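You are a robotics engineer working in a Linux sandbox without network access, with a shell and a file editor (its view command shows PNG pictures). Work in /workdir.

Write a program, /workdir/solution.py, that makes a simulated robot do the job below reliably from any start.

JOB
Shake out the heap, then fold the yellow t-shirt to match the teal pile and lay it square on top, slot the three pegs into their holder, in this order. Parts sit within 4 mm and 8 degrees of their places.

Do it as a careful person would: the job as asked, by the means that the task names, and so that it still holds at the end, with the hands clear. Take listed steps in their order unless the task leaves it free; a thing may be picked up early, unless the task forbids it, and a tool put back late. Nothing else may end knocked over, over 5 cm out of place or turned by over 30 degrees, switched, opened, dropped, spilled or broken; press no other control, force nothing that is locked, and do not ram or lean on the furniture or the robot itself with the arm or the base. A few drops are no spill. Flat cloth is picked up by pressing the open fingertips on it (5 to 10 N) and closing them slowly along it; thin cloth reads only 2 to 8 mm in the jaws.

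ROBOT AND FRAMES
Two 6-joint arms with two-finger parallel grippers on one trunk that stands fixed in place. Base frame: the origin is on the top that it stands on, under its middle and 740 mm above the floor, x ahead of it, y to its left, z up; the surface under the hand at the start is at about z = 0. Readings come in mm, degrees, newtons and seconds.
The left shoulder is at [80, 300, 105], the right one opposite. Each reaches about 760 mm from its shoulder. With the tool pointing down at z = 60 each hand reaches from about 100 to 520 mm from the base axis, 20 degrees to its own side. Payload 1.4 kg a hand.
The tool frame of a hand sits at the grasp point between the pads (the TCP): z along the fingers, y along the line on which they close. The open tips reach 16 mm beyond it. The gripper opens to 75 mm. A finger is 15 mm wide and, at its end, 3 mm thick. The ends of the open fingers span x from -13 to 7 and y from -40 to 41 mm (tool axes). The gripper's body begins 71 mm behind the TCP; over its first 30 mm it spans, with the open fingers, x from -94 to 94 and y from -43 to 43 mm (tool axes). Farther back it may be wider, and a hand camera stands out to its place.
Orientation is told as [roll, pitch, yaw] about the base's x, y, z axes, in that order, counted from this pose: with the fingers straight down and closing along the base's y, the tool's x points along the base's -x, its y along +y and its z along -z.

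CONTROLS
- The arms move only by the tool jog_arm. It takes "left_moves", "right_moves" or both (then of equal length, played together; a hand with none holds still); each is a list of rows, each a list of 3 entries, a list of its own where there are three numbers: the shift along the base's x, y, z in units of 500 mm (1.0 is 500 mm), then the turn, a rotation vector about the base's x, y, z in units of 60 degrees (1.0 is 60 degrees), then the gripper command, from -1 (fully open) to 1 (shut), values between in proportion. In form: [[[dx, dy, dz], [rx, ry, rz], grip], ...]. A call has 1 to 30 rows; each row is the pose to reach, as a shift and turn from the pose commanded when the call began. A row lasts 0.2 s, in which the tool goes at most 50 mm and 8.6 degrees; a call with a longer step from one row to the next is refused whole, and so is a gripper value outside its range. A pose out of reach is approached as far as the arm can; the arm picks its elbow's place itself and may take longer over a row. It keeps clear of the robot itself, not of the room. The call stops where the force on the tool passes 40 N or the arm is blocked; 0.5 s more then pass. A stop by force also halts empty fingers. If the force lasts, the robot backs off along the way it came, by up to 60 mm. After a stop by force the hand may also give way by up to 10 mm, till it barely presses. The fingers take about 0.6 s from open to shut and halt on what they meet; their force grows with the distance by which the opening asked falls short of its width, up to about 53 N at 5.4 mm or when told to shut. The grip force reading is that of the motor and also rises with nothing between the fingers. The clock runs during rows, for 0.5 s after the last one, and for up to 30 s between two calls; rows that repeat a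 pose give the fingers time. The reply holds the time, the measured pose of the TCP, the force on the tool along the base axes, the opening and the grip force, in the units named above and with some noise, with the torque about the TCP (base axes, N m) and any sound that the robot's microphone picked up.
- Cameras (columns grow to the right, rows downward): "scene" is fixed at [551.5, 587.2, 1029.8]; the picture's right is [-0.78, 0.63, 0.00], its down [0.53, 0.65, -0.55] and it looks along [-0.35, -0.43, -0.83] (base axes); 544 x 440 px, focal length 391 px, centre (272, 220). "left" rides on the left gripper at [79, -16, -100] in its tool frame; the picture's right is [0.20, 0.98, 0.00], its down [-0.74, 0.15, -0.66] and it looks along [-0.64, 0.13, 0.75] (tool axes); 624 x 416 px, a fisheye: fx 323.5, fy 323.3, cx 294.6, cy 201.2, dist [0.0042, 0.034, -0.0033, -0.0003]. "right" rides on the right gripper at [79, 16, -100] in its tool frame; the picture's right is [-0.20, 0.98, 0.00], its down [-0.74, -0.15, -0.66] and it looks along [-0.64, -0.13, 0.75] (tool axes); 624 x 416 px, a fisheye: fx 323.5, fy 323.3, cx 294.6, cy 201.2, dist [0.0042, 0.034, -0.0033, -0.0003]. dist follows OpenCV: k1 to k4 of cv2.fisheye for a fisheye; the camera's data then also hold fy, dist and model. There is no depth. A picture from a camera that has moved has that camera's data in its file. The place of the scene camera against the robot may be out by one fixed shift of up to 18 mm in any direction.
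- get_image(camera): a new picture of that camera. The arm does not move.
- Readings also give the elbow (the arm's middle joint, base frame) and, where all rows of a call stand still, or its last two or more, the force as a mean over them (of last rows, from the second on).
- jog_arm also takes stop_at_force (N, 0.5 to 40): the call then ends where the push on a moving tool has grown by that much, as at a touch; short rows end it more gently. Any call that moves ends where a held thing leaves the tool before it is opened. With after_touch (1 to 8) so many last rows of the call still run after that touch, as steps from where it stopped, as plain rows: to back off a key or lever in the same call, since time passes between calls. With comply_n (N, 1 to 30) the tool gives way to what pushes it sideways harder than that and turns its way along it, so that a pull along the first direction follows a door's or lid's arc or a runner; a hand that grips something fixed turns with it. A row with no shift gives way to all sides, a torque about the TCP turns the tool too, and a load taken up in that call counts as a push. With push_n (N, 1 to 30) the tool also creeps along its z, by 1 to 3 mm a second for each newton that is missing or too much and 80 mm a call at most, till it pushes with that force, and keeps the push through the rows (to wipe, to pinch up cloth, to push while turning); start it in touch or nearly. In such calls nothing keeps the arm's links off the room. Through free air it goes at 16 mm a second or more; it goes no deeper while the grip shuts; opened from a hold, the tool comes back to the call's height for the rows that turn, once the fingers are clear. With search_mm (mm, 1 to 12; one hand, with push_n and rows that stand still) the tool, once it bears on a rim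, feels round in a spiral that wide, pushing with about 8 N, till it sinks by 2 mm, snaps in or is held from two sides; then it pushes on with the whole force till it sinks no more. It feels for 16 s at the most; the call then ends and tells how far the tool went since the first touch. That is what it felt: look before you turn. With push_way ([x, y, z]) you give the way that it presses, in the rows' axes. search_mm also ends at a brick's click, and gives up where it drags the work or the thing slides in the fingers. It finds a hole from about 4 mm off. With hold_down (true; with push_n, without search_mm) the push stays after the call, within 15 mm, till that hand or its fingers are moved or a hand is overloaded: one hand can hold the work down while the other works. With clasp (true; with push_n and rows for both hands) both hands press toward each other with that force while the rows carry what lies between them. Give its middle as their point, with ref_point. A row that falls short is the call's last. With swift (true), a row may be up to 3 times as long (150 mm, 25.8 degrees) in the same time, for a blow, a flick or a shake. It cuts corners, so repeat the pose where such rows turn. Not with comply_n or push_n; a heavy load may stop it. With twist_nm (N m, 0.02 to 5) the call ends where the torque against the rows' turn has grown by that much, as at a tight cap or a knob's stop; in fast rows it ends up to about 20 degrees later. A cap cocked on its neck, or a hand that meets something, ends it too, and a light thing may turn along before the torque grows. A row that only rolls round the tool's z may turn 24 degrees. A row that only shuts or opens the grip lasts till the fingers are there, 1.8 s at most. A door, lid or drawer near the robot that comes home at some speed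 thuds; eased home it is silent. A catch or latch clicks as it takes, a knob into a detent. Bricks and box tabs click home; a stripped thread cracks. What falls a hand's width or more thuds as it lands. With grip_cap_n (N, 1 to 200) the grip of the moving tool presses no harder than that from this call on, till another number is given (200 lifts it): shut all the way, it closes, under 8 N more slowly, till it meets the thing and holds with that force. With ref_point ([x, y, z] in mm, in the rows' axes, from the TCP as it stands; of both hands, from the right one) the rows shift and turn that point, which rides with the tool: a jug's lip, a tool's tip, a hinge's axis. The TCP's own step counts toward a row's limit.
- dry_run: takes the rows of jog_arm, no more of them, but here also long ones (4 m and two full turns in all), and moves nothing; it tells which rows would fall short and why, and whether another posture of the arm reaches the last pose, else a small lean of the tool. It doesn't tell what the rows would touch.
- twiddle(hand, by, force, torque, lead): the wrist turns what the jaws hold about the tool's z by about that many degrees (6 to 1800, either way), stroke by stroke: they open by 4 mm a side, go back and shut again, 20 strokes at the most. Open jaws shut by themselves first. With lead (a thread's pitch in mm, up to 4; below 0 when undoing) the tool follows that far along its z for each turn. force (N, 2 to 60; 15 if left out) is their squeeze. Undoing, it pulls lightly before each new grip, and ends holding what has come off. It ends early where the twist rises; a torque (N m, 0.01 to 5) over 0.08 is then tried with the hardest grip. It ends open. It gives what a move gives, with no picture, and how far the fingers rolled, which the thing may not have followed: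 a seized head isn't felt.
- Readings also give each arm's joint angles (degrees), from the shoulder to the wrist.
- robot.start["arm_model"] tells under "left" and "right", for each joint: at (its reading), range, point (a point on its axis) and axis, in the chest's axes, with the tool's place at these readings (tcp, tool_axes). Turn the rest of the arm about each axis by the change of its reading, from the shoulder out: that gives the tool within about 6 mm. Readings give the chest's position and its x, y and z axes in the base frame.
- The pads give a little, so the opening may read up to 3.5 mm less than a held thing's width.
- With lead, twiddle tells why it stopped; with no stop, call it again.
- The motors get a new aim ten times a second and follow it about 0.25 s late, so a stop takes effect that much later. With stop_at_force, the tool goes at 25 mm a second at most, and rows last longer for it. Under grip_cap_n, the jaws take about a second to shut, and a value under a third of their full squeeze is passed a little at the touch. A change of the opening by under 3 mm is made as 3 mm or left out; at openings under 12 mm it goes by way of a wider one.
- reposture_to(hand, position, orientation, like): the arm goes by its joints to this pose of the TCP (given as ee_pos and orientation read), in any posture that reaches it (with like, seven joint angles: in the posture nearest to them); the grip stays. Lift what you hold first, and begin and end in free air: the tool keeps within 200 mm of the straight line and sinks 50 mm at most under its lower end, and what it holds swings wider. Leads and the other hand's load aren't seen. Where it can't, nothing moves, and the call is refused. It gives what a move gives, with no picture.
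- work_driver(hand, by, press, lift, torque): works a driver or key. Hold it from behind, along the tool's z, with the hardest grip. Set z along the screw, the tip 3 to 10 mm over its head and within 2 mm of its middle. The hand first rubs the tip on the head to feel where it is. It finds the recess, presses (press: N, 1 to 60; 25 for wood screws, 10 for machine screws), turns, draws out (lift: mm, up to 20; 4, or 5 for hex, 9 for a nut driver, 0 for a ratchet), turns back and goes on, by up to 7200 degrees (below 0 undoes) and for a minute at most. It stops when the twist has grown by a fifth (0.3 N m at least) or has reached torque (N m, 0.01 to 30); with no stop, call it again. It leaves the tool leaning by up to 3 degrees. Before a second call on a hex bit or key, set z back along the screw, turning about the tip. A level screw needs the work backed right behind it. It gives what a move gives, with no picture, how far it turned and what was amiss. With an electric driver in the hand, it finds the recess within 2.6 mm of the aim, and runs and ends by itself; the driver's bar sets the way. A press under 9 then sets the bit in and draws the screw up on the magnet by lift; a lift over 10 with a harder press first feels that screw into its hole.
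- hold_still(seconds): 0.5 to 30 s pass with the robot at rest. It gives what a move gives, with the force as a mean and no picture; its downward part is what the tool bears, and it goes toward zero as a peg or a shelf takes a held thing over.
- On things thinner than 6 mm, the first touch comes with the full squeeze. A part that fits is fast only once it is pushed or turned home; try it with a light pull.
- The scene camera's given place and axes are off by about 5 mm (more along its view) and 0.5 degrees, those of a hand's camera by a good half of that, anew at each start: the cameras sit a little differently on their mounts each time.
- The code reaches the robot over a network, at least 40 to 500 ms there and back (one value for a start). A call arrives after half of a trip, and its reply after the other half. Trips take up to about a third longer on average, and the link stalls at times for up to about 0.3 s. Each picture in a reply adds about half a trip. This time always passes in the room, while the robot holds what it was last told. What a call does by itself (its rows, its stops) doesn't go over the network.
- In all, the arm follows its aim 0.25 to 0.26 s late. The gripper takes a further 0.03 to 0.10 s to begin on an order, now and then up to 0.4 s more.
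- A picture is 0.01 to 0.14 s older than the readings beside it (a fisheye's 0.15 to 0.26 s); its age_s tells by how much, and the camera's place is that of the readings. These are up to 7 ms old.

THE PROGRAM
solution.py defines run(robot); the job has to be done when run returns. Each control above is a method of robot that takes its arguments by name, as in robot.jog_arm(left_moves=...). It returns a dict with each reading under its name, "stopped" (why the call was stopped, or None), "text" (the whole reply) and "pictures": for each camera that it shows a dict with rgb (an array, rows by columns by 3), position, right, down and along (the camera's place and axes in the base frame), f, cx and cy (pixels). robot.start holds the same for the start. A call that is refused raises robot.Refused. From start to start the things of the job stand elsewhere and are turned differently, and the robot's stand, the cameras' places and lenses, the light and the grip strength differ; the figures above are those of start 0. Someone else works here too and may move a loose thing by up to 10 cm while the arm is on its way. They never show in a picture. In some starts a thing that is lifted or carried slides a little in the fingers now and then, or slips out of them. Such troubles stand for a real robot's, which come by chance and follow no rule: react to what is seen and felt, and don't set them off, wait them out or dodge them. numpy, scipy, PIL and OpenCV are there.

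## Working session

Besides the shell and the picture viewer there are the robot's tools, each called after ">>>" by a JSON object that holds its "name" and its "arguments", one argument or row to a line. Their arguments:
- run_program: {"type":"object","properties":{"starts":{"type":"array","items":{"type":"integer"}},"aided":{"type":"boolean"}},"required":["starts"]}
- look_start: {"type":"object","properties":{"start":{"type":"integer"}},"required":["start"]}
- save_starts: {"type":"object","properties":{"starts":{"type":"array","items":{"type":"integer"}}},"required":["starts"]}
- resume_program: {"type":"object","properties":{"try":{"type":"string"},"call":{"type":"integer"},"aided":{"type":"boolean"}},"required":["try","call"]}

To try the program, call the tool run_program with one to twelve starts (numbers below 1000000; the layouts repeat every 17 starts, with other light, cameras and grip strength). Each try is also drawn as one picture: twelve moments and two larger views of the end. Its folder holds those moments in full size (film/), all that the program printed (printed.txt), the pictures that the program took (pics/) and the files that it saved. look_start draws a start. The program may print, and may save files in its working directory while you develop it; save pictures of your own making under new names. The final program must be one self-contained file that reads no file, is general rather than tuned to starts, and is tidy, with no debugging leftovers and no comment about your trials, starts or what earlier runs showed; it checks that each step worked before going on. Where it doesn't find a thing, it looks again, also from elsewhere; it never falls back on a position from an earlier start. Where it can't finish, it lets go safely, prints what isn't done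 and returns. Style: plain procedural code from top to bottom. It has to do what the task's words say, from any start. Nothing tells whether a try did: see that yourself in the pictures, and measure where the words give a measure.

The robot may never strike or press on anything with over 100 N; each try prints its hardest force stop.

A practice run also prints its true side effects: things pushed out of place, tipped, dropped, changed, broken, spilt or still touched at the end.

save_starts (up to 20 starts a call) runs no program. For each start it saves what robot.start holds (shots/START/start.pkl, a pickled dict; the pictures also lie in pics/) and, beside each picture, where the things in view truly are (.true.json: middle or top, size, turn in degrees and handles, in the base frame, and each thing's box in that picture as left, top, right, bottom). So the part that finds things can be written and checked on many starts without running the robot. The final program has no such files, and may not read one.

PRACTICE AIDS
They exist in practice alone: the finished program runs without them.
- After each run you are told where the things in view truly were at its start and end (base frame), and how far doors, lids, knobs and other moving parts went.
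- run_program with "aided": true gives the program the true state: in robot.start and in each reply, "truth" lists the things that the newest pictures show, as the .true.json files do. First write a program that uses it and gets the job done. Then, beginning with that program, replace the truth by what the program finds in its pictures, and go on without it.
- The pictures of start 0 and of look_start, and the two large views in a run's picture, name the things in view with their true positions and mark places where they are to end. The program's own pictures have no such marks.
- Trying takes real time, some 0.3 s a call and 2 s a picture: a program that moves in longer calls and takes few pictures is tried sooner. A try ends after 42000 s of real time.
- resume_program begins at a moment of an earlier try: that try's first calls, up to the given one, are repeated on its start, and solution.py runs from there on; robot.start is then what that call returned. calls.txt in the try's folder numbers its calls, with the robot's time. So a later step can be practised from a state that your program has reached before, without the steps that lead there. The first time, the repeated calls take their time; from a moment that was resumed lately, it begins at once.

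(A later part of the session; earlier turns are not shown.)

```bash
cd /workdir; cat src/d_shirt.py; cat src/job26.py; cat src/z_dbg.py
```

```text
# ---------------------------------------------------------------- shaking out

FULL_LENGTH = 405  # a shirt that measures less from its hem has its top fallen over
SLEEVES = 242  # how far the spread sleeves end from the shirt's middle


def choose_lane(pile):
    """The shirt is laid out straight ahead, or askew by as much as keeps its sleeve off the things on the right."""
    picture = look_down("right", np.array([440, pile[1] + 90, 0]), 300)
    found = [points for colour in (green, red) for points in patches(picture, colour, (490, -300), (60, 250), 2, (10,))
             if len(points) > 120]
    state["skew"] = np.clip((np.concatenate(found + [[[0, -400]]])[:, 1].max() + 275) / 7.4, 0, 13)
    log('  skew', state['skew'], [f[:, 1].max() for f in found if len(f)])  #dbg


def lane(distance):
    """The point of the shirt's middle line that lies this far from the hem."""
    return np.array([V['hemx'], 1.5 * state["skew"]]) + distance * heading(state["skew"])


def reach(hand, p):
    return np.linalg.norm(p - BASE[hand])


def see_heap(centre):
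    """The heap's footprint as the left hand sees it from above."""
    for height in (340, 400):
        picture = look_down("left", at(centre, 0), height)
        points = footprint(picture, yellow, centre, 320, 1.5, (1, 6))
        if len(points) < 2000:
            raise Setback("the shirt is not where it was seen")
        centre = box_of(points)[0]
        u, v = project(picture, np.column_stack([points, np.ones(len(points))]))
        if v.min() > 6:
            break
    return points


def take_heap(points, corner_first):
    """Pinch the heap at the two points of its outline that lie farthest apart, or else at the corner nearest to
    the robot and the point farthest from that. What is out of reach is dragged nearer first."""
    for _ in range(4):
        if np.linalg.norm(np.subtract(*farthest_pair(points))) < 320:
            points = see_heap(box_of(points)[0])
        ends = farthest_pair(points)
        if corner_first:
            corner = tip_of(points, -AHEAD)
            ends = corner, max(ends, key=lambda p: np.linalg.norm(p - corner))
        ends = dict(zip(HANDS, sorted(ends, key=lambda p: -p[1])))
        spots = {h: spot(points, p, ends[OTHER[h]] - p, 27, -AHEAD) for h, p in ends.items()}
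        far = max(HANDS, key=lambda h: reach(h, ends[h]))
        if reach(far, ends[far]) < 585:
            return take(spots, above=160)
        hand = min(HANDS, key=lambda h: reach(h, ends[far]))
        take({hand: spots[far]}, above=160)
        (p, R), toward = pose(hand), unit(BASE[far] - ends[far])
        goal = p[:2] + toward * (reach(far, ends[far]) - 545)
        carry([{hand: (at(q, z), R)} for q, z in ((p, 22), (goal, 22), (goal, 12))])
        let_go({hand: -spots[far]["inward"] * 22})
        points = see_shirt()
    raise Setback("the shirt is out of reach")


def shake_and_lay():
    """Hang the shirt between the hands, pull it taut, shake it and draw it flat onto the table."""
    def hands(x, z):
        return {h: (np.array([x, 8 * state["skew"] + SIDE[h] * half, z]), tool(0)) for h in HANDS}

    care = (0.2, 1, 0.2)
    half = max(span() / 2, 125)
    carry([shifted(HANDS, UP * 130), hands(380, 430)], care)
    excess = 0
    while half < 240:
        before, step = span() / 2, min(35 if half < 180 else 25, 249 - half)
        half = before + step
        carry([hands(380, 430)], care)
        excess += max(0, half - span() / 2)
        half = span() / 2
        log('span', span(), 'tension', tension(), 'excess', excess)  #dbg
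        if half - before < step * 0.6 or tension() > 7:
            break
    half -= min(excess, 25) + 3
    jerk = np.array([60, 0, -40])
    play({h: [(p + jerk * k, R, 0) for k in (0, 1, 0, 1, 0)]
          for h, (p, R) in planned([hands(380, 430)], care)[-1].items()}, swift=True)
    carry([hands(222, 360)], care, rest=1)
    end = 548 if half > 215 else 505
    carry([hands(x, z) for x, z in ((247, 330), (318, 251), (end - 114, 134), (end - 28, 45), (end, 16))], care)
    let_go({h: np.array([6.0, SIDE[h] * 22]) for h in HANDS}, 24)


def hem_corner(points, hem, along, side):
    near = nearby(points, hem + side * 150 + along * 10, 50)
    return corner_of(np.vstack([near, hem + side * 130 + along * 30]), side, -along)


def find_hem(points, expected):
    """Middle of the hem, direction toward the collar, and how well the outline of the lower body fits there;
    a direction near the expected one counts for more."""
    s, t = np.mgrid[-28:124:4, -188:192:4]
    depth = np.minimum(s, 160 - abs(t))
    weight = np.where(depth > 8, 0.2 + (depth < 36), 0) - 1.0 * (depth < -8)
    weight *= 1 + 3 * np.exp(-np.hypot(s, 160 - abs(t)) / 40)
    centre, found = points.mean(0), []
    for along in map(heading, range(0, 360, 4)):
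        fits = cv2.matchTemplate(np.float32(raster(points, centre, 340, 4, along)), np.float32(weight), cv2.TM_CCORR)
        row, column = np.unravel_index(fits.argmax(), fits.shape)
        hem = centre + along * (4 * row + 28 - 340) + left_of(along) * (4 * column + 188 - 340)
        found.append((fits.max() / weight[weight > 0].sum() + 0.05 * (along @ expected > 0.94), hem, along))
    fit, hem, along = max(found, key=lambda f: f[0])
    left, right = [hem_corner(points, hem, along, side * left_of(along)) for side in (1, -1)]
    log('  hem', ((left + right) / 2).round(), angle(along).round(), angle(-left_of(left - right)).round(1), 'fit', round(float(fit), 2), 'width', np.linalg.norm(left - right).round(), 'length', ((points - hem) @ along).max().round())  #dbg
    return (left + right) / 2, -left_of(unit(left - right)), fit


def middle_line(points, hem, along):
    """Hem and direction of a shirt that lies open, by its two sides, and whether it lies flat."""
    s, t = (points - hem) @ along, (points - hem) @ left_of(along)
    levels = np.arange(30, 200, 20)
    sides = np.array([np.percentile(np.append(t[abs(s - level) < 6], 0), [0.5, 99.5]) for level in levels])
    slope, aside = np.polyfit(levels, sides.mean(1), 1)
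    hem, along = hem + left_of(along) * aside, unit(along + left_of(along) * slope)
    s, t = (points - hem) @ along, (points - hem) @ left_of(along)
    filled = 4 * ((abs(t) < 120) & (s > 200) & (s < 380)).sum() / (240 * 180)
    width = np.percentile(np.ptp(sides, axis=1), 30)
    log('  line', hem.round(), angle(along).round(1), 'width', width.round(), 'length', s.max().round(), 'filled', filled.round(2))  #dbg
    return hem, along, s.max() > 412 and filled > 0.97 and width > 292


def front_is_up(hem, along, length):
    """The front collar shows at the top of a shirt whose front is up, or on the flap that has fallen over
    the back of one that does not lie at full length."""
    centre, full = hem + along * (length - 85), length > FULL_LENGTH
    picture = look_down("left", at(centre, 0), 260)
    score = neckline(picture, "left", centre, (50 if full else 65, 50), along if full else -along, 8)[0]
    log('  neckline', round(float(score), 2), 'full', full)  #dbg
    return (score > 1.1) == full


def take_hem(points, hem, along, yaw, camera, slants=(0, 0)):
    """Pinch the hem at its corners, with the pair of hands facing `yaw`."""
    side = left_of(along) * np.sign(along @ heading(yaw))
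    take({h: edge_spot(points, hem_corner(points, hem, along, SIDE[h] * side), -along, SIDE[h] * side,
                       23 - slant / 2, 25, slant, camera) for h, slant in zip(HANDS, slants)})


def hoist(goal, yaw):
    """Stations that lift the shirt from the table to hang over a goal."""
    return [pair(midpoint() + (goal - midpoint()) * share, z, facing() + (yaw - facing()) * turned)
            for share, turned, z in ((0.03, 0, 120), (0.2, 0.2, 260), (0.5, 0.6, 390), (1, 1, 425))]


def lay_in_lane(points, hem, along, yaw):
    """Hang the shirt by its hem and draw it flat onto the table, hem toward the robot."""
    skew = state["skew"]
    take_hem(points, hem, along, yaw, None if abs(yaw) < 45 else -AHEAD)
    carry(hoist(lane(435), skew), rest=2)
    path = ((435, 370), (352, 300), (228, 195), (112, 90), (46, 32), (21, 10))
    carry([pair(lane(s), z, skew) for s, z in path], step=40)
    let_go({h: -26 * heading(skew - SIDE[h] * 11) for h in HANDS})


def lay_crosswise(points, hem, along, yaw):
    """Lay the shirt with its hem along the middle, where either hand reaches either corner."""
    take_hem(points, hem, along, yaw, heading(yaw + 90), (0, 20))
    path = ((380, 130, 410, 35), (360, 220, 340, 60), (325, 200, 230, 80), (310, 110, 90, 90), (310, 45, 12, 90))
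    carry(hoist(np.array([380, 60]), 10) + [pair((x, y), z, turned) for x, y, z, turned in path])
    let_go({h: np.array([-5 * SIDE[h], -26]) for h in HANDS})


def shake_out():
    """Shake the shirt and lay it by its hem until it lies flat in the lane with its back up."""
    expected, front_up, shakes, lays = np.zeros(2), None, 0, 0
    for _ in range(V['tries']):
        points = see_shirt()
        hem, along, fit = find_hem(points, expected)
        corners = [hem + side * 135 * left_of(along) for side in (1, -1)]
        yaws = [yaw for yaw, taken in ((angle(along), corners), (angle(-along), corners[::-1]))
                if abs(yaw) < 112 and all(135 < reach(h, p) < 590 for h, p in zip(HANDS, taken))]
        lies_open = fit > 0.95 and state["shaken"]
        try:
            if lies_open:
                hem, along, flat = middle_line(points, hem, along)
                length = ((points - hem) @ along).max()
                if length > FULL_LENGTH or front_up is None:
                    front_up = front_is_up(hem, along, length)
                in_lane = np.linalg.norm(hem - lane(0)) < 80 and along @ heading(state["skew"]) > 0.975
                if in_lane and not front_up and (flat or (lays >= 2 and length > FULL_LENGTH)):
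                    return hem, along
            right_way = [yaw for yaw in yaws if (along @ heading(yaw) < 0) == front_up]
            if not lies_open or not yaws:
                take_heap(points, shakes % 2 == 1)
                shakes, expected, front_up, lays = shakes + 1, AHEAD, None, 0
                shake_and_lay()
                state["shaken"] = True
            elif right_way or abs(yaws[0]) > 45:
                lay_in_lane(points, hem, along, (right_way + yaws)[0])
                expected, front_up, lays = heading(state["skew"]), not right_way, lays + bool(right_way)
            else:
                lay_crosswise(points, hem, along, yaws[0])
                expected, front_up = left_of(AHEAD), True
        except Setback as setback:
            print("Trying again, as", setback)
            log('SETBACK', setback)  #dbg
            put_down()
            front_up = None
    raise Setback("the shirt does not come to lie flat")


# ---------------------------------------------------------------- folding

def mirrored(hand, line, out, z):
    """Where the cloth in a hand comes to lie when it is folded about the line through a point."""
    p = pose(hand)[0][:2]
    return at(p - 2 * out * ((p - line) @ out), z)


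def fold_side(points, hem, along, hand, widths):
    """Fold the side and sleeve that lie toward this hand onto the shirt's back, `widths` from its middle
    at the chest and at the hem. The other hand takes the hem's corner first and leans out of the way."""
    out, other, s = SIDE[hand] * left_of(along), OTHER[hand], (points - hem) @ along
    cuff = tip_of(points[(s > 265) & (s < 385)], out)
    park()
    take({other: edge_spot(points, hem_corner(points, hem, along, out), out, -along, 30, 22, 0, -AHEAD)})
    carry([{other: (pose(other)[0] + UP * 8, follow(other, np.eye(3), out * 35))}])
    take({hand: spot(points, cuff, -out, 22, -AHEAD)}, 10)
    slack = V['slack'] * max(0, SLEEVES - (cuff - hem) @ out)
    log('  cuff', ((cuff - hem) @ along).round(), ((cuff - hem) @ out).round())  #dbg
    goals = {hand: mirrored(hand, hem + out * (widths[0] - slack / 2), out, 17),
             other: mirrored(other, hem + out * widths[1], out, 15)}
    fold(goals, out, V['rise'], V['trail'], V['brush'])


def edges(points, hem, along, hand):
    """How far the side toward this hand lies from the shirt's middle, at the chest and at the hem."""
    s, t = (points - hem) @ along, SIDE[hand] * (points - hem) @ left_of(along)
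    found = np.array([np.percentile(np.append(t[abs(s - level) < 35], 0), 99.5) for level in (325, 45)])
    log('  edges', hand, [round(np.percentile(np.append(t[abs(s - level) < 15], 0), 99.5)) for level in (20, 60, 130, 200, 270, 330, 385)])  #dbg
    return found


def fold_sides(hem, along, width):
    """Fold the shirt to a strip of this width that tapers toward the hem, so that the shoulders will cover that."""
    points = see_shirt()
    hem, along, _ = middle_line(points, *find_hem(points, along)[:2])
    widths = np.array([width, width - V['taper']]) / 2
    for hand, roll in zip(HANDS, V['roll_in']):
        fold_side(points, hem, along, hand, widths + roll)
        points = sharpened(see_shirt(14), yellow, "right", 8)[0]
        if abs(edges(points, hem, along, hand) - widths).max() > V['serr']:
            raise Setback("a side of the shirt did not fold over as it should")
    edges(points, hem, along, 'left')  #dbg
    return points, along


def fold_in_half(points, along, length):
    """Lay the shoulders over the hem, so that the shirt becomes this long."""
    left, s = left_of(along), points @ along
    end = points[s > s.max() - 90]
    take({h: edge_spot(points, corner_of(end, SIDE[h] * left, along), SIDE[h] * left, along,
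                       V['cback'], V['cdepth'], V['cslant'], -AHEAD) for h in HANDS}, 12, V['cslope'], least=V['cleast'])
    line = tip_of(points, along) - along * (length + V['loss'])
    sides = np.percentile(points[s < s.min() + 100] @ left, [1, 99])
    aside = V['centre'] * (sides.mean() - midpoint() @ left)
    log('  half', 'aside', aside.round(), 'span', span().round(), 'length', np.ptp(s).round())  #dbg
    goals = {h: mirrored(h, line, along, V['cend']) + at(left * (aside + SIDE[h] * V['ctaut']), 0) for h in HANDS}
    fold(goals, along, V['crise'], V['clean'], V['cbrush'], V['csweep'])
    points, picture = sharpened(see_shirt(30), yellow, "right", 16)
    box = box_of(points, along)
    log('  packet', box[0].round(), angle(box[1]).round(1), box[2].round(), box[3].round(), 'fill', (4 * len(points) / box[2] / box[3]).round(2), 'neck', neckline(picture, 'right', box[0] - box[1] * 45, (35, 40), -box[1], 28))  #dbg
    if not is_neat(points, picture, box, 16):
        raise Setback("the shirt is not folded neatly")
    return points, box


def is_neat(points, picture, box, z):
    """Whether the folded shirt has about the pile's size, fills its box and shows its collar."""
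    middle, along, length, width = box
    collar = neckline(picture, "right", middle - along * 45, (35, 40), -along, z + 12)[0]
    return V['lenient'] or (195 < length < 245 and 160 < width < 212 and 4 * len(points) > 0.85 * length * width and collar > 0.95)


# ---------------------------------------------------------------- the pile

PILE_TOP = 50
LONGEST, SHORTEST = 782, 166  # how far from their axes the arms reach with the shirt hanging from them


def see_pile():
    """Middle, axis, length and width of the teal pile."""
    for radius in (200, 300):
        park((300, -400), radius)
        points = footprint(look("scene"), teal, (300, -400), 330, 2, (12, PILE_TOP))
        if len(points) > 6000:
            log('  pile scene', *[np.round(v, 2) for v in box_of(points)])  #dbg
            box = box_of(sharpened(points, teal, "right", PILE_TOP - 12)[0])
            log('  pile hand', box[0].round(), angle(box[1]).round(1), box[2].round(), box[3].round())  #dbg
            return box
    raise Setback("the teal pile is not in sight")


def within_reach(places):
    """The nearest places for both hands, as far apart as before, that the arms can take."""
    x, y = (places["right"] - at(BASE["right"], 0))[:2]
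    shift = np.array([max(0, np.sqrt(max(0, SHORTEST ** 2 - y ** 2)) - x), 0, 0])
    x, y, z = places["left"] + shift - at(BASE["left"], 105)
    longest = 20 + np.sqrt((LONGEST - 20) ** 2 - z ** 2)
    shift[1] = max(0, -y - np.sqrt(longest ** 2 - x ** 2))
    return {h: p + shift for h, p in places.items()}


def out_of_the_way(hand):
    fly({hand: (np.array([330, SIDE[hand] * 150, 150]), tool(0, (12, 0)))}, 150)


def stack(points, packet):
    """Lift the folded shirt by its fold and draw it onto the pile, collar first.

    The left hand holds it from the side, so that it reaches the pile, and rolls with it.
    """
    middle, along, length, _ = packet
    left, end = left_of(along), points[(points - middle) @ along > length / 2 - 80]
    centre, axis = see_pile()[:2]
    take({"left": edge_spot(points, corner_of(end, left, along), left, along, *V['pleft'], -AHEAD)}, 26, V['pslope'][0], least=V['pleast'])
    take({"right": edge_spot(points, corner_of(end, -left, along), along, -left, *V['pright'], left)}, 26, V['pslope'][1], least=V['pleast'])
    starts = {h: pose(h)[0][:2] for h in HANDS}
    ends = {h: centre + axis * ((p - middle) @ along + V['pout'][h == 'right']) + left_of(axis) * ((p - middle) @ left + SIDE[h] * V['ptaut'] + V['pside'][1])
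            for h, p in starts.items()}
    hang = length / 2 + (midpoint() - middle) @ along
    top, drag = PILE_TOP + hang + V['pclear'], V['pdrag']
    log('  stack', {h: (starts[h].round(), ends[h].round()) for h in HANDS}, 'span', span().round(), 'hang', round(hang))  #dbg

    def station(share, shift, z, roll, lean=75):
        """A share of the way to the pile, with the held end tipped up by so many degrees."""
        places = within_reach({h: at(starts[h] + (ends[h] - starts[h]) * share + shift,
                                     z + V['psag'] * (h == "left") * share) for h in HANDS})
        swing = turn(UP, share * (angle(axis) - angle(along)))
        leans = {"left": -left * lean, "right": state["grip"]["right"]["inward"] * V['plean']}
        return {h: (places[h], follow(h, swing @ turn(at(left, 0), -roll * V['proll'][h == "right"]), leans[h])) for h in HANDS}

    lift, start = V['plift'], left_of(axis) * V['pside'][0] - axis * (hang + drag)
    carry([station(0, -along * 5, 50, 15, 40), station(0, -along * lift * .6, hang * 0.6, 55, 45), station(0, -along * lift, hang + 10, 85, 50),
           station(0.1, -along * lift * .6, PILE_TOP + hang + 20, 90, 55), station(0.7, -axis * 60, PILE_TOP + hang + 20, 90),
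           station(1, start, PILE_TOP + hang + 20, 90)], step=V['pcarry'], rest=2)
    look('scene')  #dbg
    lay = [station(1, start * back, PILE_TOP + z * hang, roll) for back, z, roll in V['ppath']]
    carry([station(1, start, top, 90)] + lay + [station(1, 0, PILE_TOP + V['pend'], 0)], floor=PILE_TOP - 25, step=V['pstep'])
    look('scene')  #dbg
    let_go({"left": -unit(pose("left")[1][:2, 2]) * V['pbrush']}, V['pgap'])
    if np.linalg.norm(pose("right")[0][:2] - ends["right"]) > 8:
        carry([{"right": (at(ends["right"], PILE_TOP + V['pend']), pose("right")[1])}], step=15)
    let_go({"right": -state["grip"]["right"]["inward"] * V['pbrush']}, V['pgap'])
    out_of_the_way("left")
    return centre, axis


def see_stack(centre, axis):
    park(centre, 200)
    points = footprint(look("scene"), yellow, centre, 300, 2, (PILE_TOP + 12,))
    points, picture = sharpened(points, yellow, "right", PILE_TOP + 14)
    s, t = (points - centre) @ axis, (points - centre) @ left_of(axis)
    box = box_of(points, axis)
    log('  STACK', 'near/far', s.min().round(), s.max().round(), 'right/left', t.min().round(), t.max().round(), 'turn', (angle(box[1]) - angle(axis)).round(), box[2].round(), box[3].round(), 'fill', (4 * len(points) / box[2] / box[3]).round(2), 'neck', neckline(picture, 'right', centre - axis * 45, (35, 40), -axis, PILE_TOP + 26))  #dbg


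def undo():
    """Pinch the upper layers in the middle of the shirt, wherever it lies, and let it fall open."""
    park((300, -200), 330)
    scene = look("scene")
    points = footprint(scene, yellow, (350, -100), (300, 720), 2, (10,))
    if len(points) < 2000:
        raise Setback("the yellow shirt is not in sight")
    floor = PILE_TOP * (np.linalg.norm(points.mean(0) - state["pile"]) < 170)
    points = footprint(scene, yellow, (350, -100), (300, 720), 2, (floor + 10,))
    centre = min(points, key=lambda p: np.linalg.norm(p - points.mean(0)))
    hand = min(HANDS, key=lambda h: reach(h, centre))
    take({hand: spot(points, centre, SIDE[hand] * left_of(AHEAD), V['udepth'], -AHEAD, floor + 10)}, 20, 0, 170)
    draw_out(hand)
def job():
    state['pile'] = see_pile()[0]
    choose_lane(state['pile'])
    try:
        hem, along = shake_out()
        calibrate(hem, along); V['pics'] = V['pics2']
        points, along = fold_sides(hem, along, V['width'])
        points, packet = fold_in_half(points, along, V['length'])
        see_stack(*stack(points, packet))
    except Setback as e:
        log('STOPPED', e); print('STOPPED', e); look('scene'); put_down(); park()
    V['pics'] = 0
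    if V['undo']:
        undo(); V['tries'] = 2; V['pegs'] = 0
        shake_out()
    if V['pegs']: slot_pegs()
    park(); look('scene')
def run(robot):
    begin(robot); V.update(VAR[which(robot)]); log(V)
    try: job()
    except Setback as e: log('STOPPED', e); print('STOPPED', e); park(); look('scene')
    finally: dump()
DEF = dict(trace=0, pics=0, pics2=0, pegs=1, tries=8, hemx=152, lenient=1, undo=0, udepth=22,
    views=((30, 110, 190, -70), (30, -110, 210, 70), (380, 110, 190, 70), (380, -110, 190, -70), (200, 0, 330, 0), (60, 0, 230, 0)),
    width=160, taper=16, slack=0, roll_in=(7, 0), rise=.75, lift=10, round=1, fstep=34, trail=40, brush=22, serr=70,
    length=220, cslant=35, cback=14, cdepth=27, cslope=12, cleast=2, crise=.65, cend=24, loss=6, clean=20, csweep=180, cbrush=28, ctaut=0, centre=.5,
    pleft=(32, 24, 0), pright=(26, 30, 0), pslope=(35, 12), proll=(1, 0), pleast=3, pout=(13, 7), pside=(5, 3), ptaut=2, pclear=0, pdrag=8, psag=4, plean=10, pcarry=30, plift=50,
    ppath=((.82, .88, 80), (.52, .63, 60), (.22, .32, 30), (.05, .14, 8)), pend=17, pstep=26, pbrush=36, pgap=18,
    tpush=7, aside=6, roll=18, pitch=4, pitch2=0, cx=1.5, cy=4, ex=0, ey=18, ey2=15, back=4, sstep=3, ipush=4, sunk=4.9, prounds=8)
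VAR = {i: dict(DEF) for i in IDS}
for i, d in {
    1: dict(undo=1),
    4: dict(width=154, taper=12, slack=.5, pitch2=4),
    8: dict(width=168, taper=26, ctaut=-4, pdrag=0, pitch=0, cx=0),
    2: dict(slack=.5, crise=.55, ex=-3),
    3: dict(width=168, slack=1, ctaut=-4, cslant=25, pitch2=4),
    5: dict(width=154, taper=20, crise=.75, cslant=45, cback=10, pdrag=15, pitch=0, cx=0),
    6: dict(slack=1, taper=26, ctaut=3, cbrush=18, pitch2=4, ex=-3),
    7: dict(width=168, slack=.5, ctaut=-8, pdrag=0),
    9: dict(width=154, cslant=25, pdrag=15, crise=.75, pitch=2),
    0: dict(slack=.5),
    12: dict(pitch2=4),
    14: dict(slack=.5, ctaut=-4, pdrag=0, ex=-3),
}.items(): VAR[i].update(d)
import time, pickle, inspect
V = {}
def log(*a):
    with open('log.txt', 'a') as f: print(*a, file=f)
def where():
    names = [f.function for f in inspect.stack(0)[2:]]
    names = names[:names.index('run')] if 'run' in names else names
    names = [n for n in names if n not in ('g', 'play', 'follow', 'look', 'job', '<dictcomp>', '<listcomp>')]
    return '.'.join(names[::-1][:3]) or 'job'
def note(rows):
    r = state['readings']; state['n'] += 1
    extra = [l for l in r['text'].split('\n') if not l.startswith(('time_s', 'left_', 'right_', 'chest', 'stop')) and 'allow a turn' not in l]
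    log('#%d' % state['n'], where(), 't', r['time_s'], 'wall %.0f' % (time.time() - state['t0']), r['stopped'] or '', extra or '')
    for h in rows:
        log('   ', h, pose(h)[0].round(1), 'err', (pose(h)[0] - rows[h][-1][0]).round(), r[h + '_orientation'], 'F', r[h + '_wrist_force'], 'w', r[h + '_grip_width'])
def keep(c, r, p):
    state['n'] += 1; tag = where()
    state['log'].append((tag, c, dict({k: v for k, v in state['readings'].items() if k not in ('pictures', 'text')}, n=state['n'], truth=r.get('truth'), errors=dict(state['errors']), raw={k: v for k, v in r['pictures'][c].items() if k != 'rgb'}), p))
    cv2.imwrite('v%03d_%s_%s.jpg' % (state['n'], tag, c), np.asarray(p['rgb'])[:, :, ::-1], [1, 90])
    if 'truth' in r and V.get('pegs'):
        log('  TRUTH #%d' % state['n'], *[(t['name'][:5], t['centre'], t['yaw'], t['tilt']) for t in r['truth'] if 'red' in t['name'] or 'holder' in t['name'] or 'laundry' in t['name'] and c == 'scene'])
    if 'truth' in r and c == 'scene':
        state['truth'] = r['truth']
        for t in r['truth']:
            if 'yellow' in t['name']: log('  TRUTH #%d' % state['n'], {k: np.round(v, 2).tolist() for k, v in t.items() if k not in ('name', 'box')})
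            elif 'teal' in t['name'] and t['centre'][2] > 30: log('  TRUTH pile', t['centre'], t['yaw'])
def dump():
    L = [(t, c, r, dict(p, rgb=cv2.imencode('.png', np.asarray(p['rgb']))[1])) for t, c, r, p in state['log']]
    pickle.dump(L, open('log.pkl', 'wb'))
def begin(robot):
    state.update(robot=robot, readings=robot.start, opening={h: 75 for h in HANDS}, grip={}, t0=time.time(), n=0, log=[], truth=robot.start.get('truth'))
    state.update(shaken=False, errors={name: usual for name, (usual, _) in ERRORS.items()}); state['mount'] = {h: camera_mount(h) for h in HANDS}
def truth(name): return [t for t in state['truth'] if name in t['name']]
def which(robot):
    k = robot.start['pictures']['scene']['position']
    return min(IDS, key=lambda i: np.linalg.norm(np.subtract(IDS[i], k)))
def trace(st, wishes, cost):
    if not V.get('trace'): return
    q = {h: joints(h, *st[h]) for h in st}
    log('    plan', where(), '%.2f' % cost, *['%s p%s q%s x%s z%s s%.0f ex%.0f' % (h[0], st[h][0].round().astype(int), q[h].round().astype(int), st[h][1][:, 0].round(1), st[h][1][:, 2].round(1), strain(h, q[h][None], balls(OTHER[h], q[OTHER[h]]) if len(q) > 1 else None, 0)[0], np.degrees(np.arccos(np.clip(st[h][1][:, 0] @ wishes[h][1][:, 0], -1, 1))) if wishes else 0) for h in st])
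def show(P): return '%s %s' % (P[0].round(1), Rot.from_matrix(P[1]).as_euler('xyz', degrees=True).round(1))
```

```bash
cd /workdir; cat src/e_pegs.py
```

```text
# ---------------------------------------------------------------- pegs and holder

SLOTS = (30.0, 0.0, -30.0)  # places of the slots across the holder
SLOT_FLOOR, RAIL_TOP = 8, 16
GRIP_HEIGHT = 8.5  # of the fingertips over a held peg's underside, so that they stay above the rails
TABLE_END = 575  # beyond this x the cameras see the room


def greenness(view):
    r, g, b = view[..., 0], view[..., 1], view[..., 2]
    return (g - r - np.maximum(0, b - g + 8)) / (g + 30)


def redness(view):
    r, g, b = view[..., 0], view[..., 1], view[..., 2]
    return (r - g - 2.5 * np.maximum(0, g - b)) / (r + 30) - 0.12


def green(view, step):
    return (greenness(view) > 0.03) & (view[..., 2] - view[..., 0] < 0.8 * (view[..., 1] - view[..., 0]))


def green_block(view, step):
    """Green, without the fringe of the teal pile, and with the slots between the holder's rails filled in."""
    pile = morph(morph(teal(view, step), cv2.MORPH_OPEN, 40 / step), cv2.MORPH_DILATE, 14 / step)
    return morph(green(view, step) & ~pile, cv2.MORPH_CLOSE, 30 / step)


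def red(view, step):
    return (redness(view) > 0.08) & (view[..., 0] > 70)


def pink(view):
    """Red, even where glare has bleached it."""
    r, g, b = view[..., 0], view[..., 1], view[..., 2]
    return r - g - 1.5 * np.maximum(0, g - b) > 6


def holder_shape(hit):
    """How far inside the holder's green parts each line of sight passes; `hit` gives its x and y at a height."""
    levels = [hit(z) for z in (SLOT_FLOOR, RAIL_TOP)]
    outline = np.max([np.minimum(47 - abs(x), 50 - abs(y)) for x, y in levels], 0)
    slots = [np.min([np.minimum(41 - abs(x), 7.8 - abs(y - slot)) for x, y in levels], 0) for slot in SLOTS]
    return np.minimum(outline, -np.max(slots, 0))


def peg_shape(hit, layers=((0.5, 10), (3, 28), (8.5, 38), (14, 28), (16.5, 10))):
    """Likewise for a peg; each layer has a height and tells how far the tapered end reaches there."""
    levels = [(hit(z), length) for z, length in layers]
    return np.max([np.minimum(np.minimum(38 + x, length - x), 6 - abs(y)) for (x, y), length in levels], 0)


def slotted_peg_shape(hit):
    return peg_shape(hit, ((6.5, 36), (8.5, 38), (14, 28), (16.5, 10)))


def placed(frame, places, z):
    """Points for a grid of places at one height in the frame of a pose."""
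    return frame[0] + np.dstack([places, np.full(places.shape[:2], z)]) @ frame[1].T


def fit(picture, colour, shape, guess, half, doubt):
    """Pose of a thing, near a guess, at which its shape covers the pixels of its colour best, and the misfit.

    `doubt` tells how far the guess may be off: shifts and turns along the thing's own axes.
    """
    p, R = guess
    points = placed(guess, grid((0, 0), half, 1), 10)
    view = sample(picture, points)
    strength = colour(view)
    dim = view.max(-1) < 0.42 * np.percentile(view.max(-1), 70)
    glare = (view.min(-1) > 215) | ((view.min(-1) > 150) & (redness(view) > -0.1))
    hidden = (dim & (strength < 0.1)) | glare | (red(view, 1) & (colour is greenness))
    clear = ~morph(hidden, cv2.MORPH_DILATE, 3)
    target = np.clip(0.4 + 5 * strength, 0, 1)
    eye, doubt = np.array(picture["position"], float), np.array(doubt, float)

    def moved(change):
        return p + R @ (change * doubt)[:3], R @ cv2.Rodrigues(np.radians((change * doubt)[3:]))[0]

    def misfit(change, blur, used):
        q, S = moved(change)
        origin, sight = (eye - q) @ S, (points[used] - eye) @ S
        inside = shape(lambda z: (origin[:2] + sight[:, :2] * (z - origin[2]) / sight[:, 2:]).T)
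        wrong = 0.5 + 0.5 * np.tanh(inside / blur) - target[used]
        return np.concatenate([np.tanh(1.5 * wrong) * blur / 1.5, change * 2.5])

    change = np.zeros(6)
    for blur, skip in ((5, 3), (2, 2), (0.8, 1)):
        used = clear & (np.indices(clear.shape) % skip == 0).all(0)
        found = least_squares(misfit, change, args=(blur, used), max_nfev=12)
        change = found.x
    state['fit'] = view, target, clear, np.arctanh(misfit(change, 0.8, np.ones(clear.shape, bool))[:-6].reshape(clear.shape) * 1.5 / .8) / 1.5 + target  #dbg
    return moved(change), (abs(found.fun) > 0.38).sum() / max(1200, target[used].sum())


def combined(a, b):
    """Pose b, given in the frame of pose a."""
    return a[0] + a[1] @ b[0], a[1] @ b[1]


def inverse(a):
    return -a[1].T @ a[0], a[1].T


def level(p, yaw):
    return at(p, SLOT_FLOOR), turn(UP, yaw)


def holder_in(picture, guess=None):
    """The holder's pose in a hand's picture, or None."""
    guesses = [guess] if guess else []
    for points in patches(picture, green_block, np.array(picture["position"]) + [80, 0, 0], 300, 2, (12,)):
        centre, axis, length, width = box_of(points)
        if 60 < min(length, width) and max(length, width) < 135:
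            guesses += [(at(centre, 0), turn(UP, angle(axis) + extra)) for extra in (0, 90, -90)]
    for start in guesses:
        if start[1][0, 0] > -0.1:
            holder, misfit = fit(picture, greenness, holder_shape, start, 64, (10, 10, 10, 3, 3, 6))
            log('  holder', show(holder), 'misfit', round(misfit, 3))  #dbg
            stayed = start is guess and np.linalg.norm(holder[0] - guess[0]) < 8
            if misfit < (0.42 if stayed else 0.2):
                return holder
    return None


def pegs_in(picture, centre, half):
    """Rough poses of the pegs in a picture, by their near ends, since glare may bleach the far ones."""
    found = []
    for points in patches(picture, red, centre, half, 1, (20,)):
        middle, axis, length, width = box_of(points)
        if width > length:
            axis, length, width = left_of(axis) * np.sign(-axis[1]), width, length
        log('  red', middle.round(), round(angle(axis)), round(length), round(width))  #dbg
        if 16 < length < 110 and width < 36 and middle[0] - axis[0] * length / 2 < TABLE_END - 15:
            found.append(level(middle + axis * (40 - length / 2), angle(axis)))
    return found


def seat(holder, slot):
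    return combined(holder, (np.array([0, slot, SLOT_FLOOR]), np.eye(3)))


def peg_in_slot(picture, holder, slot):
    """The pose of the peg that covers a slot, if one does, and whether it lies flat in it."""
    place = seat(holder, slot)
    if pink(sample(picture, placed(place, grid((-15, 0), (18, 5), 1), 14))).mean() < 0.15:
        return None, False
    peg, misfit = fit(picture, redness, slotted_peg_shape, place, (50, 14), (5, 5, 0.3, 0.2, 0.3, 5))
    off = combined(inverse(place), peg)
    aside = abs(off[0][1]) + 38 * abs(off[1][1, 0])
    log('  seated', slot, show(off), 'aside', aside.round(1), 'misfit', round(misfit, 3))  #dbg
    return peg, misfit < 0.25 and abs(off[0][0]) < 6 and aside < V['aside']


def upright(places, yaw):
    """Tool axes with which the right hand reaches these places, its jaws level and closing across `yaw`."""
    return plan({"right": (np.array(places), tool(yaw))}, SAME_SLOPE)[0]["right"]


def find_holder():
    """Roughly where the scene camera shows the holder."""
    for radius in (200, 320):
        park((450, -380), radius)
        for points in patches(look("scene"), green_block, (400, -200), (200, 560), 2, (12,)):
            if all(75 < size < 160 for size in box_of(points)[2:]):
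                return box_of(points)[0]
    raise Setback("the peg holder is not in sight")


def survey_pegs():
    """The holder, its empty slots and the pegs that are not yet in it, seen from aside and above."""
    holder, loose = None, []
    for shift in ((-70, -90), (-70, -170), (-60, 110), (-70, -280), (-150, -60), (-70, -20)):
        place = at(state["holder"] + shift, 105)
        fly({"right": (place, upright([place], 0))}, 105, 0)
        picture = look("right")
        seen = holder_in(picture)
        if seen:
            holder, state["holder"] = seen, seen[0][:2]
            slots = {slot: peg_in_slot(picture, holder, slot) for slot in SLOTS}
            covering = [peg for peg, _ in slots.values() if peg]
            loose = [peg for peg, seated in slots.values() if peg and not seated]
        elif not holder:
            state["holder"] = find_holder()
            continue
        margin = (60, 14) if seen else (70, 45)
        loose += [peg for peg in pegs_in(picture, place, 280)
                  if all(abs(combined(inverse(other), peg)[0][:2] / margin).max() > 1 for other in covering)]
        if loose or len(covering) == len(SLOTS):
            return holder, [slot for slot, (peg, _) in slots.items() if not peg], loose
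    raise Setback("the holder or a peg is not in sight")


def touch_down():
    """Lower the right hand till it bears on something; gives its height."""
    for _ in range(4):
        z = pose("right")[0][2]
        go(shifted(["right"], 0), rest=6, push_n=V['tpush'], push_way=[0, 0, -1])
        if z - pose("right")[0][2] < 4:
            break
    return pose("right")[0][2]


def holds_peg():
    return state["opening"]["right"] == 0 and reading("right", "grip_width") > 8


def pick_peg(peg, holder, heights):
    """Take a peg by its middle, at the first of these heights over the ground that works; gives its pose in the hand."""
    hand = "right"
    for _ in range(4):
        R = upright([at(peg[0], 8), at(peg[0], 50), at(holder[0], 50)], angle(peg[1][:, 0]))
        fly({hand: (at(peg[0], 55) + 8 * peg[1][:, 0], R)}, 70, 32)
        picture, before = look(hand), peg
        guesses = [peg] + sorted(pegs_in(picture, peg[0], 130), key=lambda other: np.linalg.norm(other[0] - peg[0]))[:1]
        peg, misfit = min((fit(picture, redness, peg_shape, guess, (55, 16), (8, 5, 1, 0.3, 0.5, 8)) for guess in guesses),
                          key=lambda found: found[1])
        log('  peg', show(peg), 'misfit', round(misfit, 3), 'was', show(before))  #dbg
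        if misfit > 0.5:
            raise Setback("the peg is not where it was seen")
        if np.linalg.norm((peg[0] - before[0])[:2]) < 20:
            break
    R = turn(UP, angle(peg[1][:, 0]) - angle(before[1][:, 0])) @ R
    go({hand: (at(peg[0], 36), R)}, rest=1)
    go({hand: (at(peg[0], 14 + sag(R)), R)}, step=24)
    ground = touch_down()
    for height in heights:
        goal = at(peg[0], ground + height), R
        for _ in range(3):
            go({hand: goal}, opening=32)
            if np.linalg.norm((pose(hand)[0] - goal[0]) * (0.5, 0.5, 1)) < 1.3:
                break
        go(shifted([hand], 0), opening=0, rest=3)
        p, axes = pose(hand)
        log('  ground', round(ground, 1), 'delta', round(p[2] - ground, 1))  #dbg
        if holds_peg():
            return combined(inverse((p, axes)), (at(p, ground), axes_from(np.cross(axes[:, 1], UP), -axes[:, 2])))
        go(shifted([hand], 0), opening=32, rest=2)
    raise Setback("the fingers missed the peg")


def end_gap(picture, holder, y):
    """How far behind the holder's near edge a peg begins that rests on the rails at y."""
    peg = redness(sample(picture, placed(holder, grid((-27, y), (25, 3), 0.25), RAIL_TOP)))
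    wall = greenness(sample(picture, placed(holder, grid((-27, y), (25, 8), 0.25), SLOT_FLOOR)))
    return (np.argmax(peg.mean(1) > 0) - np.argmax(wall.mean(1) > 0)) / 4


def see_held_peg(grasp, holder, slot, height=None):
    """The newest estimates of the peg's pose in the hand and of the holder's pose, from the hand's camera.

    `height` tells how far the peg is over the floor of the slot, if that is known.
    """
    picture = look("right")
    if not holds_peg():
        raise Setback("the peg slipped from the fingers")
    holder = holder_in(picture, holder)
    if not holder:
        raise Setback("the holder is not where it was seen")
    p, R = combined(pose("right"), grasp)
    if height:
        eye = np.array(picture["position"], float)
        p = eye + (p - eye) * (seat(holder, slot)[0][2] + height - eye[2]) / (p[2] - eye[2])
    peg, misfit = fit(picture, redness, peg_shape, (p, R), (55, 14), (6, 3, 0.2, 0.1, 0.3, 0.2))
    grasp = combined(inverse(pose("right")), peg)
    if height:
        x, y = combined(inverse(holder), peg)[0][:2]
        log('  gap', round(x, 1), end_gap(picture, holder, y) - 9.3)  #dbg
        holder = combined(holder, (np.array([np.clip(x + 9.3 - end_gap(picture, holder, y), -3, 10), 0, 0]), np.eye(3)))
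    log('  held', height, *map(np.round, peg_offset(grasp, holder, slot), (1, 1)), 'misfit', round(misfit, 3), 'grasp', grasp[0].round(1))  #dbg
    return grasp, holder


def peg_offset(grasp, holder, slot):
    """The held peg's shift and turn from its seat."""
    p, R = combined(inverse(seat(holder, slot)), combined(pose("right"), grasp))
    return p, angle(R[:, 0])


def rest_on_rail(grasp, holder, slot, side):
    """Set the peg on the rail to one side of its slot, where the camera shows its offset without parallax."""
    hand = "right"

    def over_rail(z):
        (p, R), (off, twist) = pose(hand), peg_offset(grasp, holder, slot)
        return {hand: (at(p + holder[1] @ ([2, 7 * side, 0] - off * [1, 1, 0]), z), turn(UP, -twist) @ R)}

    p, R = pose(hand)
    clear = max(p[2] + 15, SLOT_FLOOR + GRIP_HEIGHT + sag(R) + 30)
    go({hand: (at(p, clear), R)}, step=20)
    for _ in range(4):
        go(over_rail(clear), step=30)
        grasp, holder = see_held_peg(grasp, holder, slot)
        if np.linalg.norm(over_rail(clear)[hand][0] - pose(hand)[0]) < 6:
            break
    go(over_rail(pose(hand)[0][2] - np.clip(peg_offset(grasp, holder, slot)[0][2] - 10, 8, 20)), step=12)
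    touch_down()
    return see_held_peg(grasp, holder, slot, RAIL_TOP - SLOT_FLOOR)


def corner_first(grasp, holder, slot, side):
    """Dip a near corner of the peg into the slot, slide it to the slot's side and set the peg upright there;
    tells whether it has sunk to the floor."""
    hand = "right"
    (p, R), twist = pose(hand), peg_offset(grasp, holder, slot)[1]
    origin, axes = seat(holder, slot)
    corner = combined(combined((p, R), grasp), (np.array([-38, 6.5 * side, 0]), np.eye(3)))[0]

    def tipped(x, y, rise, roll, pitch):
        swing = turn(axes[:, 0], -side * roll) @ turn(axes[:, 1], -pitch) @ turn(UP, -twist)
        place = at(origin + axes @ [x - 38, side * y, RAIL_TOP - SLOT_FLOOR], corner[2] + rise)
        return {hand: (place + swing @ (p - corner), swing @ R)}

    roll, pitch, x, y = V['roll'], V['pitch'], V['cx'], V['cy']
    go(shifted([hand], UP * 12), tipped(x + 3, y - 3, 10, roll, pitch), step=8)
    go(tipped(x, y, 2, roll, pitch), step=5)
    rise = touch_down() - tipped(x, y, 0, roll, pitch)[hand][0][2]
    log('  dipped', round(rise, 1), (pose(hand)[0] - tipped(x, y, rise, roll, pitch)[hand][0]).round(1)); look(hand)  #dbg
    push = {"step": V['sstep'], "rest": 3, "push_n": V['ipush'], "push_way": [0, 0, -1]}
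    go(tipped(V['ex'], y, rise, roll, pitch), tipped(V['ex'], V['ey'], rise, roll, V['pitch2']),
       tipped(V['ex'], V['ey2'], rise, 0, 0), wait=1, **push)
    if 1.5 < p[2] - pose(hand)[0][2] < V['sunk']:
        log('  half sunk', round(p[2] - pose(hand)[0][2], 1), 'at', peg_offset(grasp, holder, slot)[0].round(1)); look(hand)  #dbg
        go(shifted([hand], -7 * np.sign(peg_offset(grasp, holder, slot)[0][0] + 1) * axes[:, 0]), **push)
    log('  SANK', round(p[2] - pose(hand)[0][2], 1), 'at', peg_offset(grasp, holder, slot)[0].round(1)); look(hand)  #dbg
    return p[2] - pose(hand)[0][2] > V['sunk']


def insert_peg(grasp, holder, slot):
    for _ in range(4):
        side = state["side"] = -state["side"]
        grasp, holder = rest_on_rail(grasp, holder, slot, -side)
        if corner_first(grasp, holder, slot, side):
            go(shifted(["right"], -side * V['back'] * holder[1][:, 1]))
            return release_peg()
    raise Setback("the peg does not go into its slot")


def release_peg():
    go(shifted(["right"], 0), opening=26, rest=2)
    go(shifted(["right"], -pose("right")[1][:, 2] * 45), step=20)


def set_down(place):
    """Lay the held peg down; one that is held on its side is rolled upright."""
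    hand = "right"
    p, R = pose(hand)
    rolled = turn(np.cross(R[:, 1], UP), -62 if reading(hand, "grip_width") > 14.5 else 0) @ R
    go({hand: (at(p, 60), R)}, {hand: (at(place, 60), R)}, {hand: (at(place, 60), rolled)}, step=30)
    go({hand: (at(place, 22), rolled)}, step=20)
    touch_down()
    release_peg()


def slot_pegs():
    """Put the loose pegs into the empty slots until all three are seen to sit in them.

    A peg that lies on the holder or on its side is first laid down properly beside the holder.
    """
    state.update(holder=find_holder(), side=1)
    for _ in range(V['prounds']):
        holder, empty, loose = survey_pegs()
        if not loose:
            return
        peg, *others = sorted(loose, key=lambda other: np.linalg.norm(other[0] - holder[0]))
        on_holder = abs(combined(inverse(holder), peg)[0][:2]).max() < 52
        free = next(p for p in (holder[0] + holder[1] @ [-25, y, 0] for y in range(100, 500, 50))
                    if all(np.linalg.norm(other[0] - p) > 48 for other in others))
        try:
            grasp = pick_peg(peg, holder, (1.5,) if on_holder else (GRIP_HEIGHT, 1.5))
            if np.linalg.norm(grasp[0]) < 4.5 or reading("right", "grip_width") > 14.5 or not empty:
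                set_down(free)
            else:
                insert_peg(grasp, holder, max(empty, key=lambda s: np.linalg.norm(seat(holder, s)[0] - peg[0])))
        except Setback as setback:
            print("Trying again, as", setback)
            log('SETBACK', setback)  #dbg
            if holds_peg():
                set_down(free)
            else:
                release_peg()
    raise Setback("not all pegs are in the holder")
```

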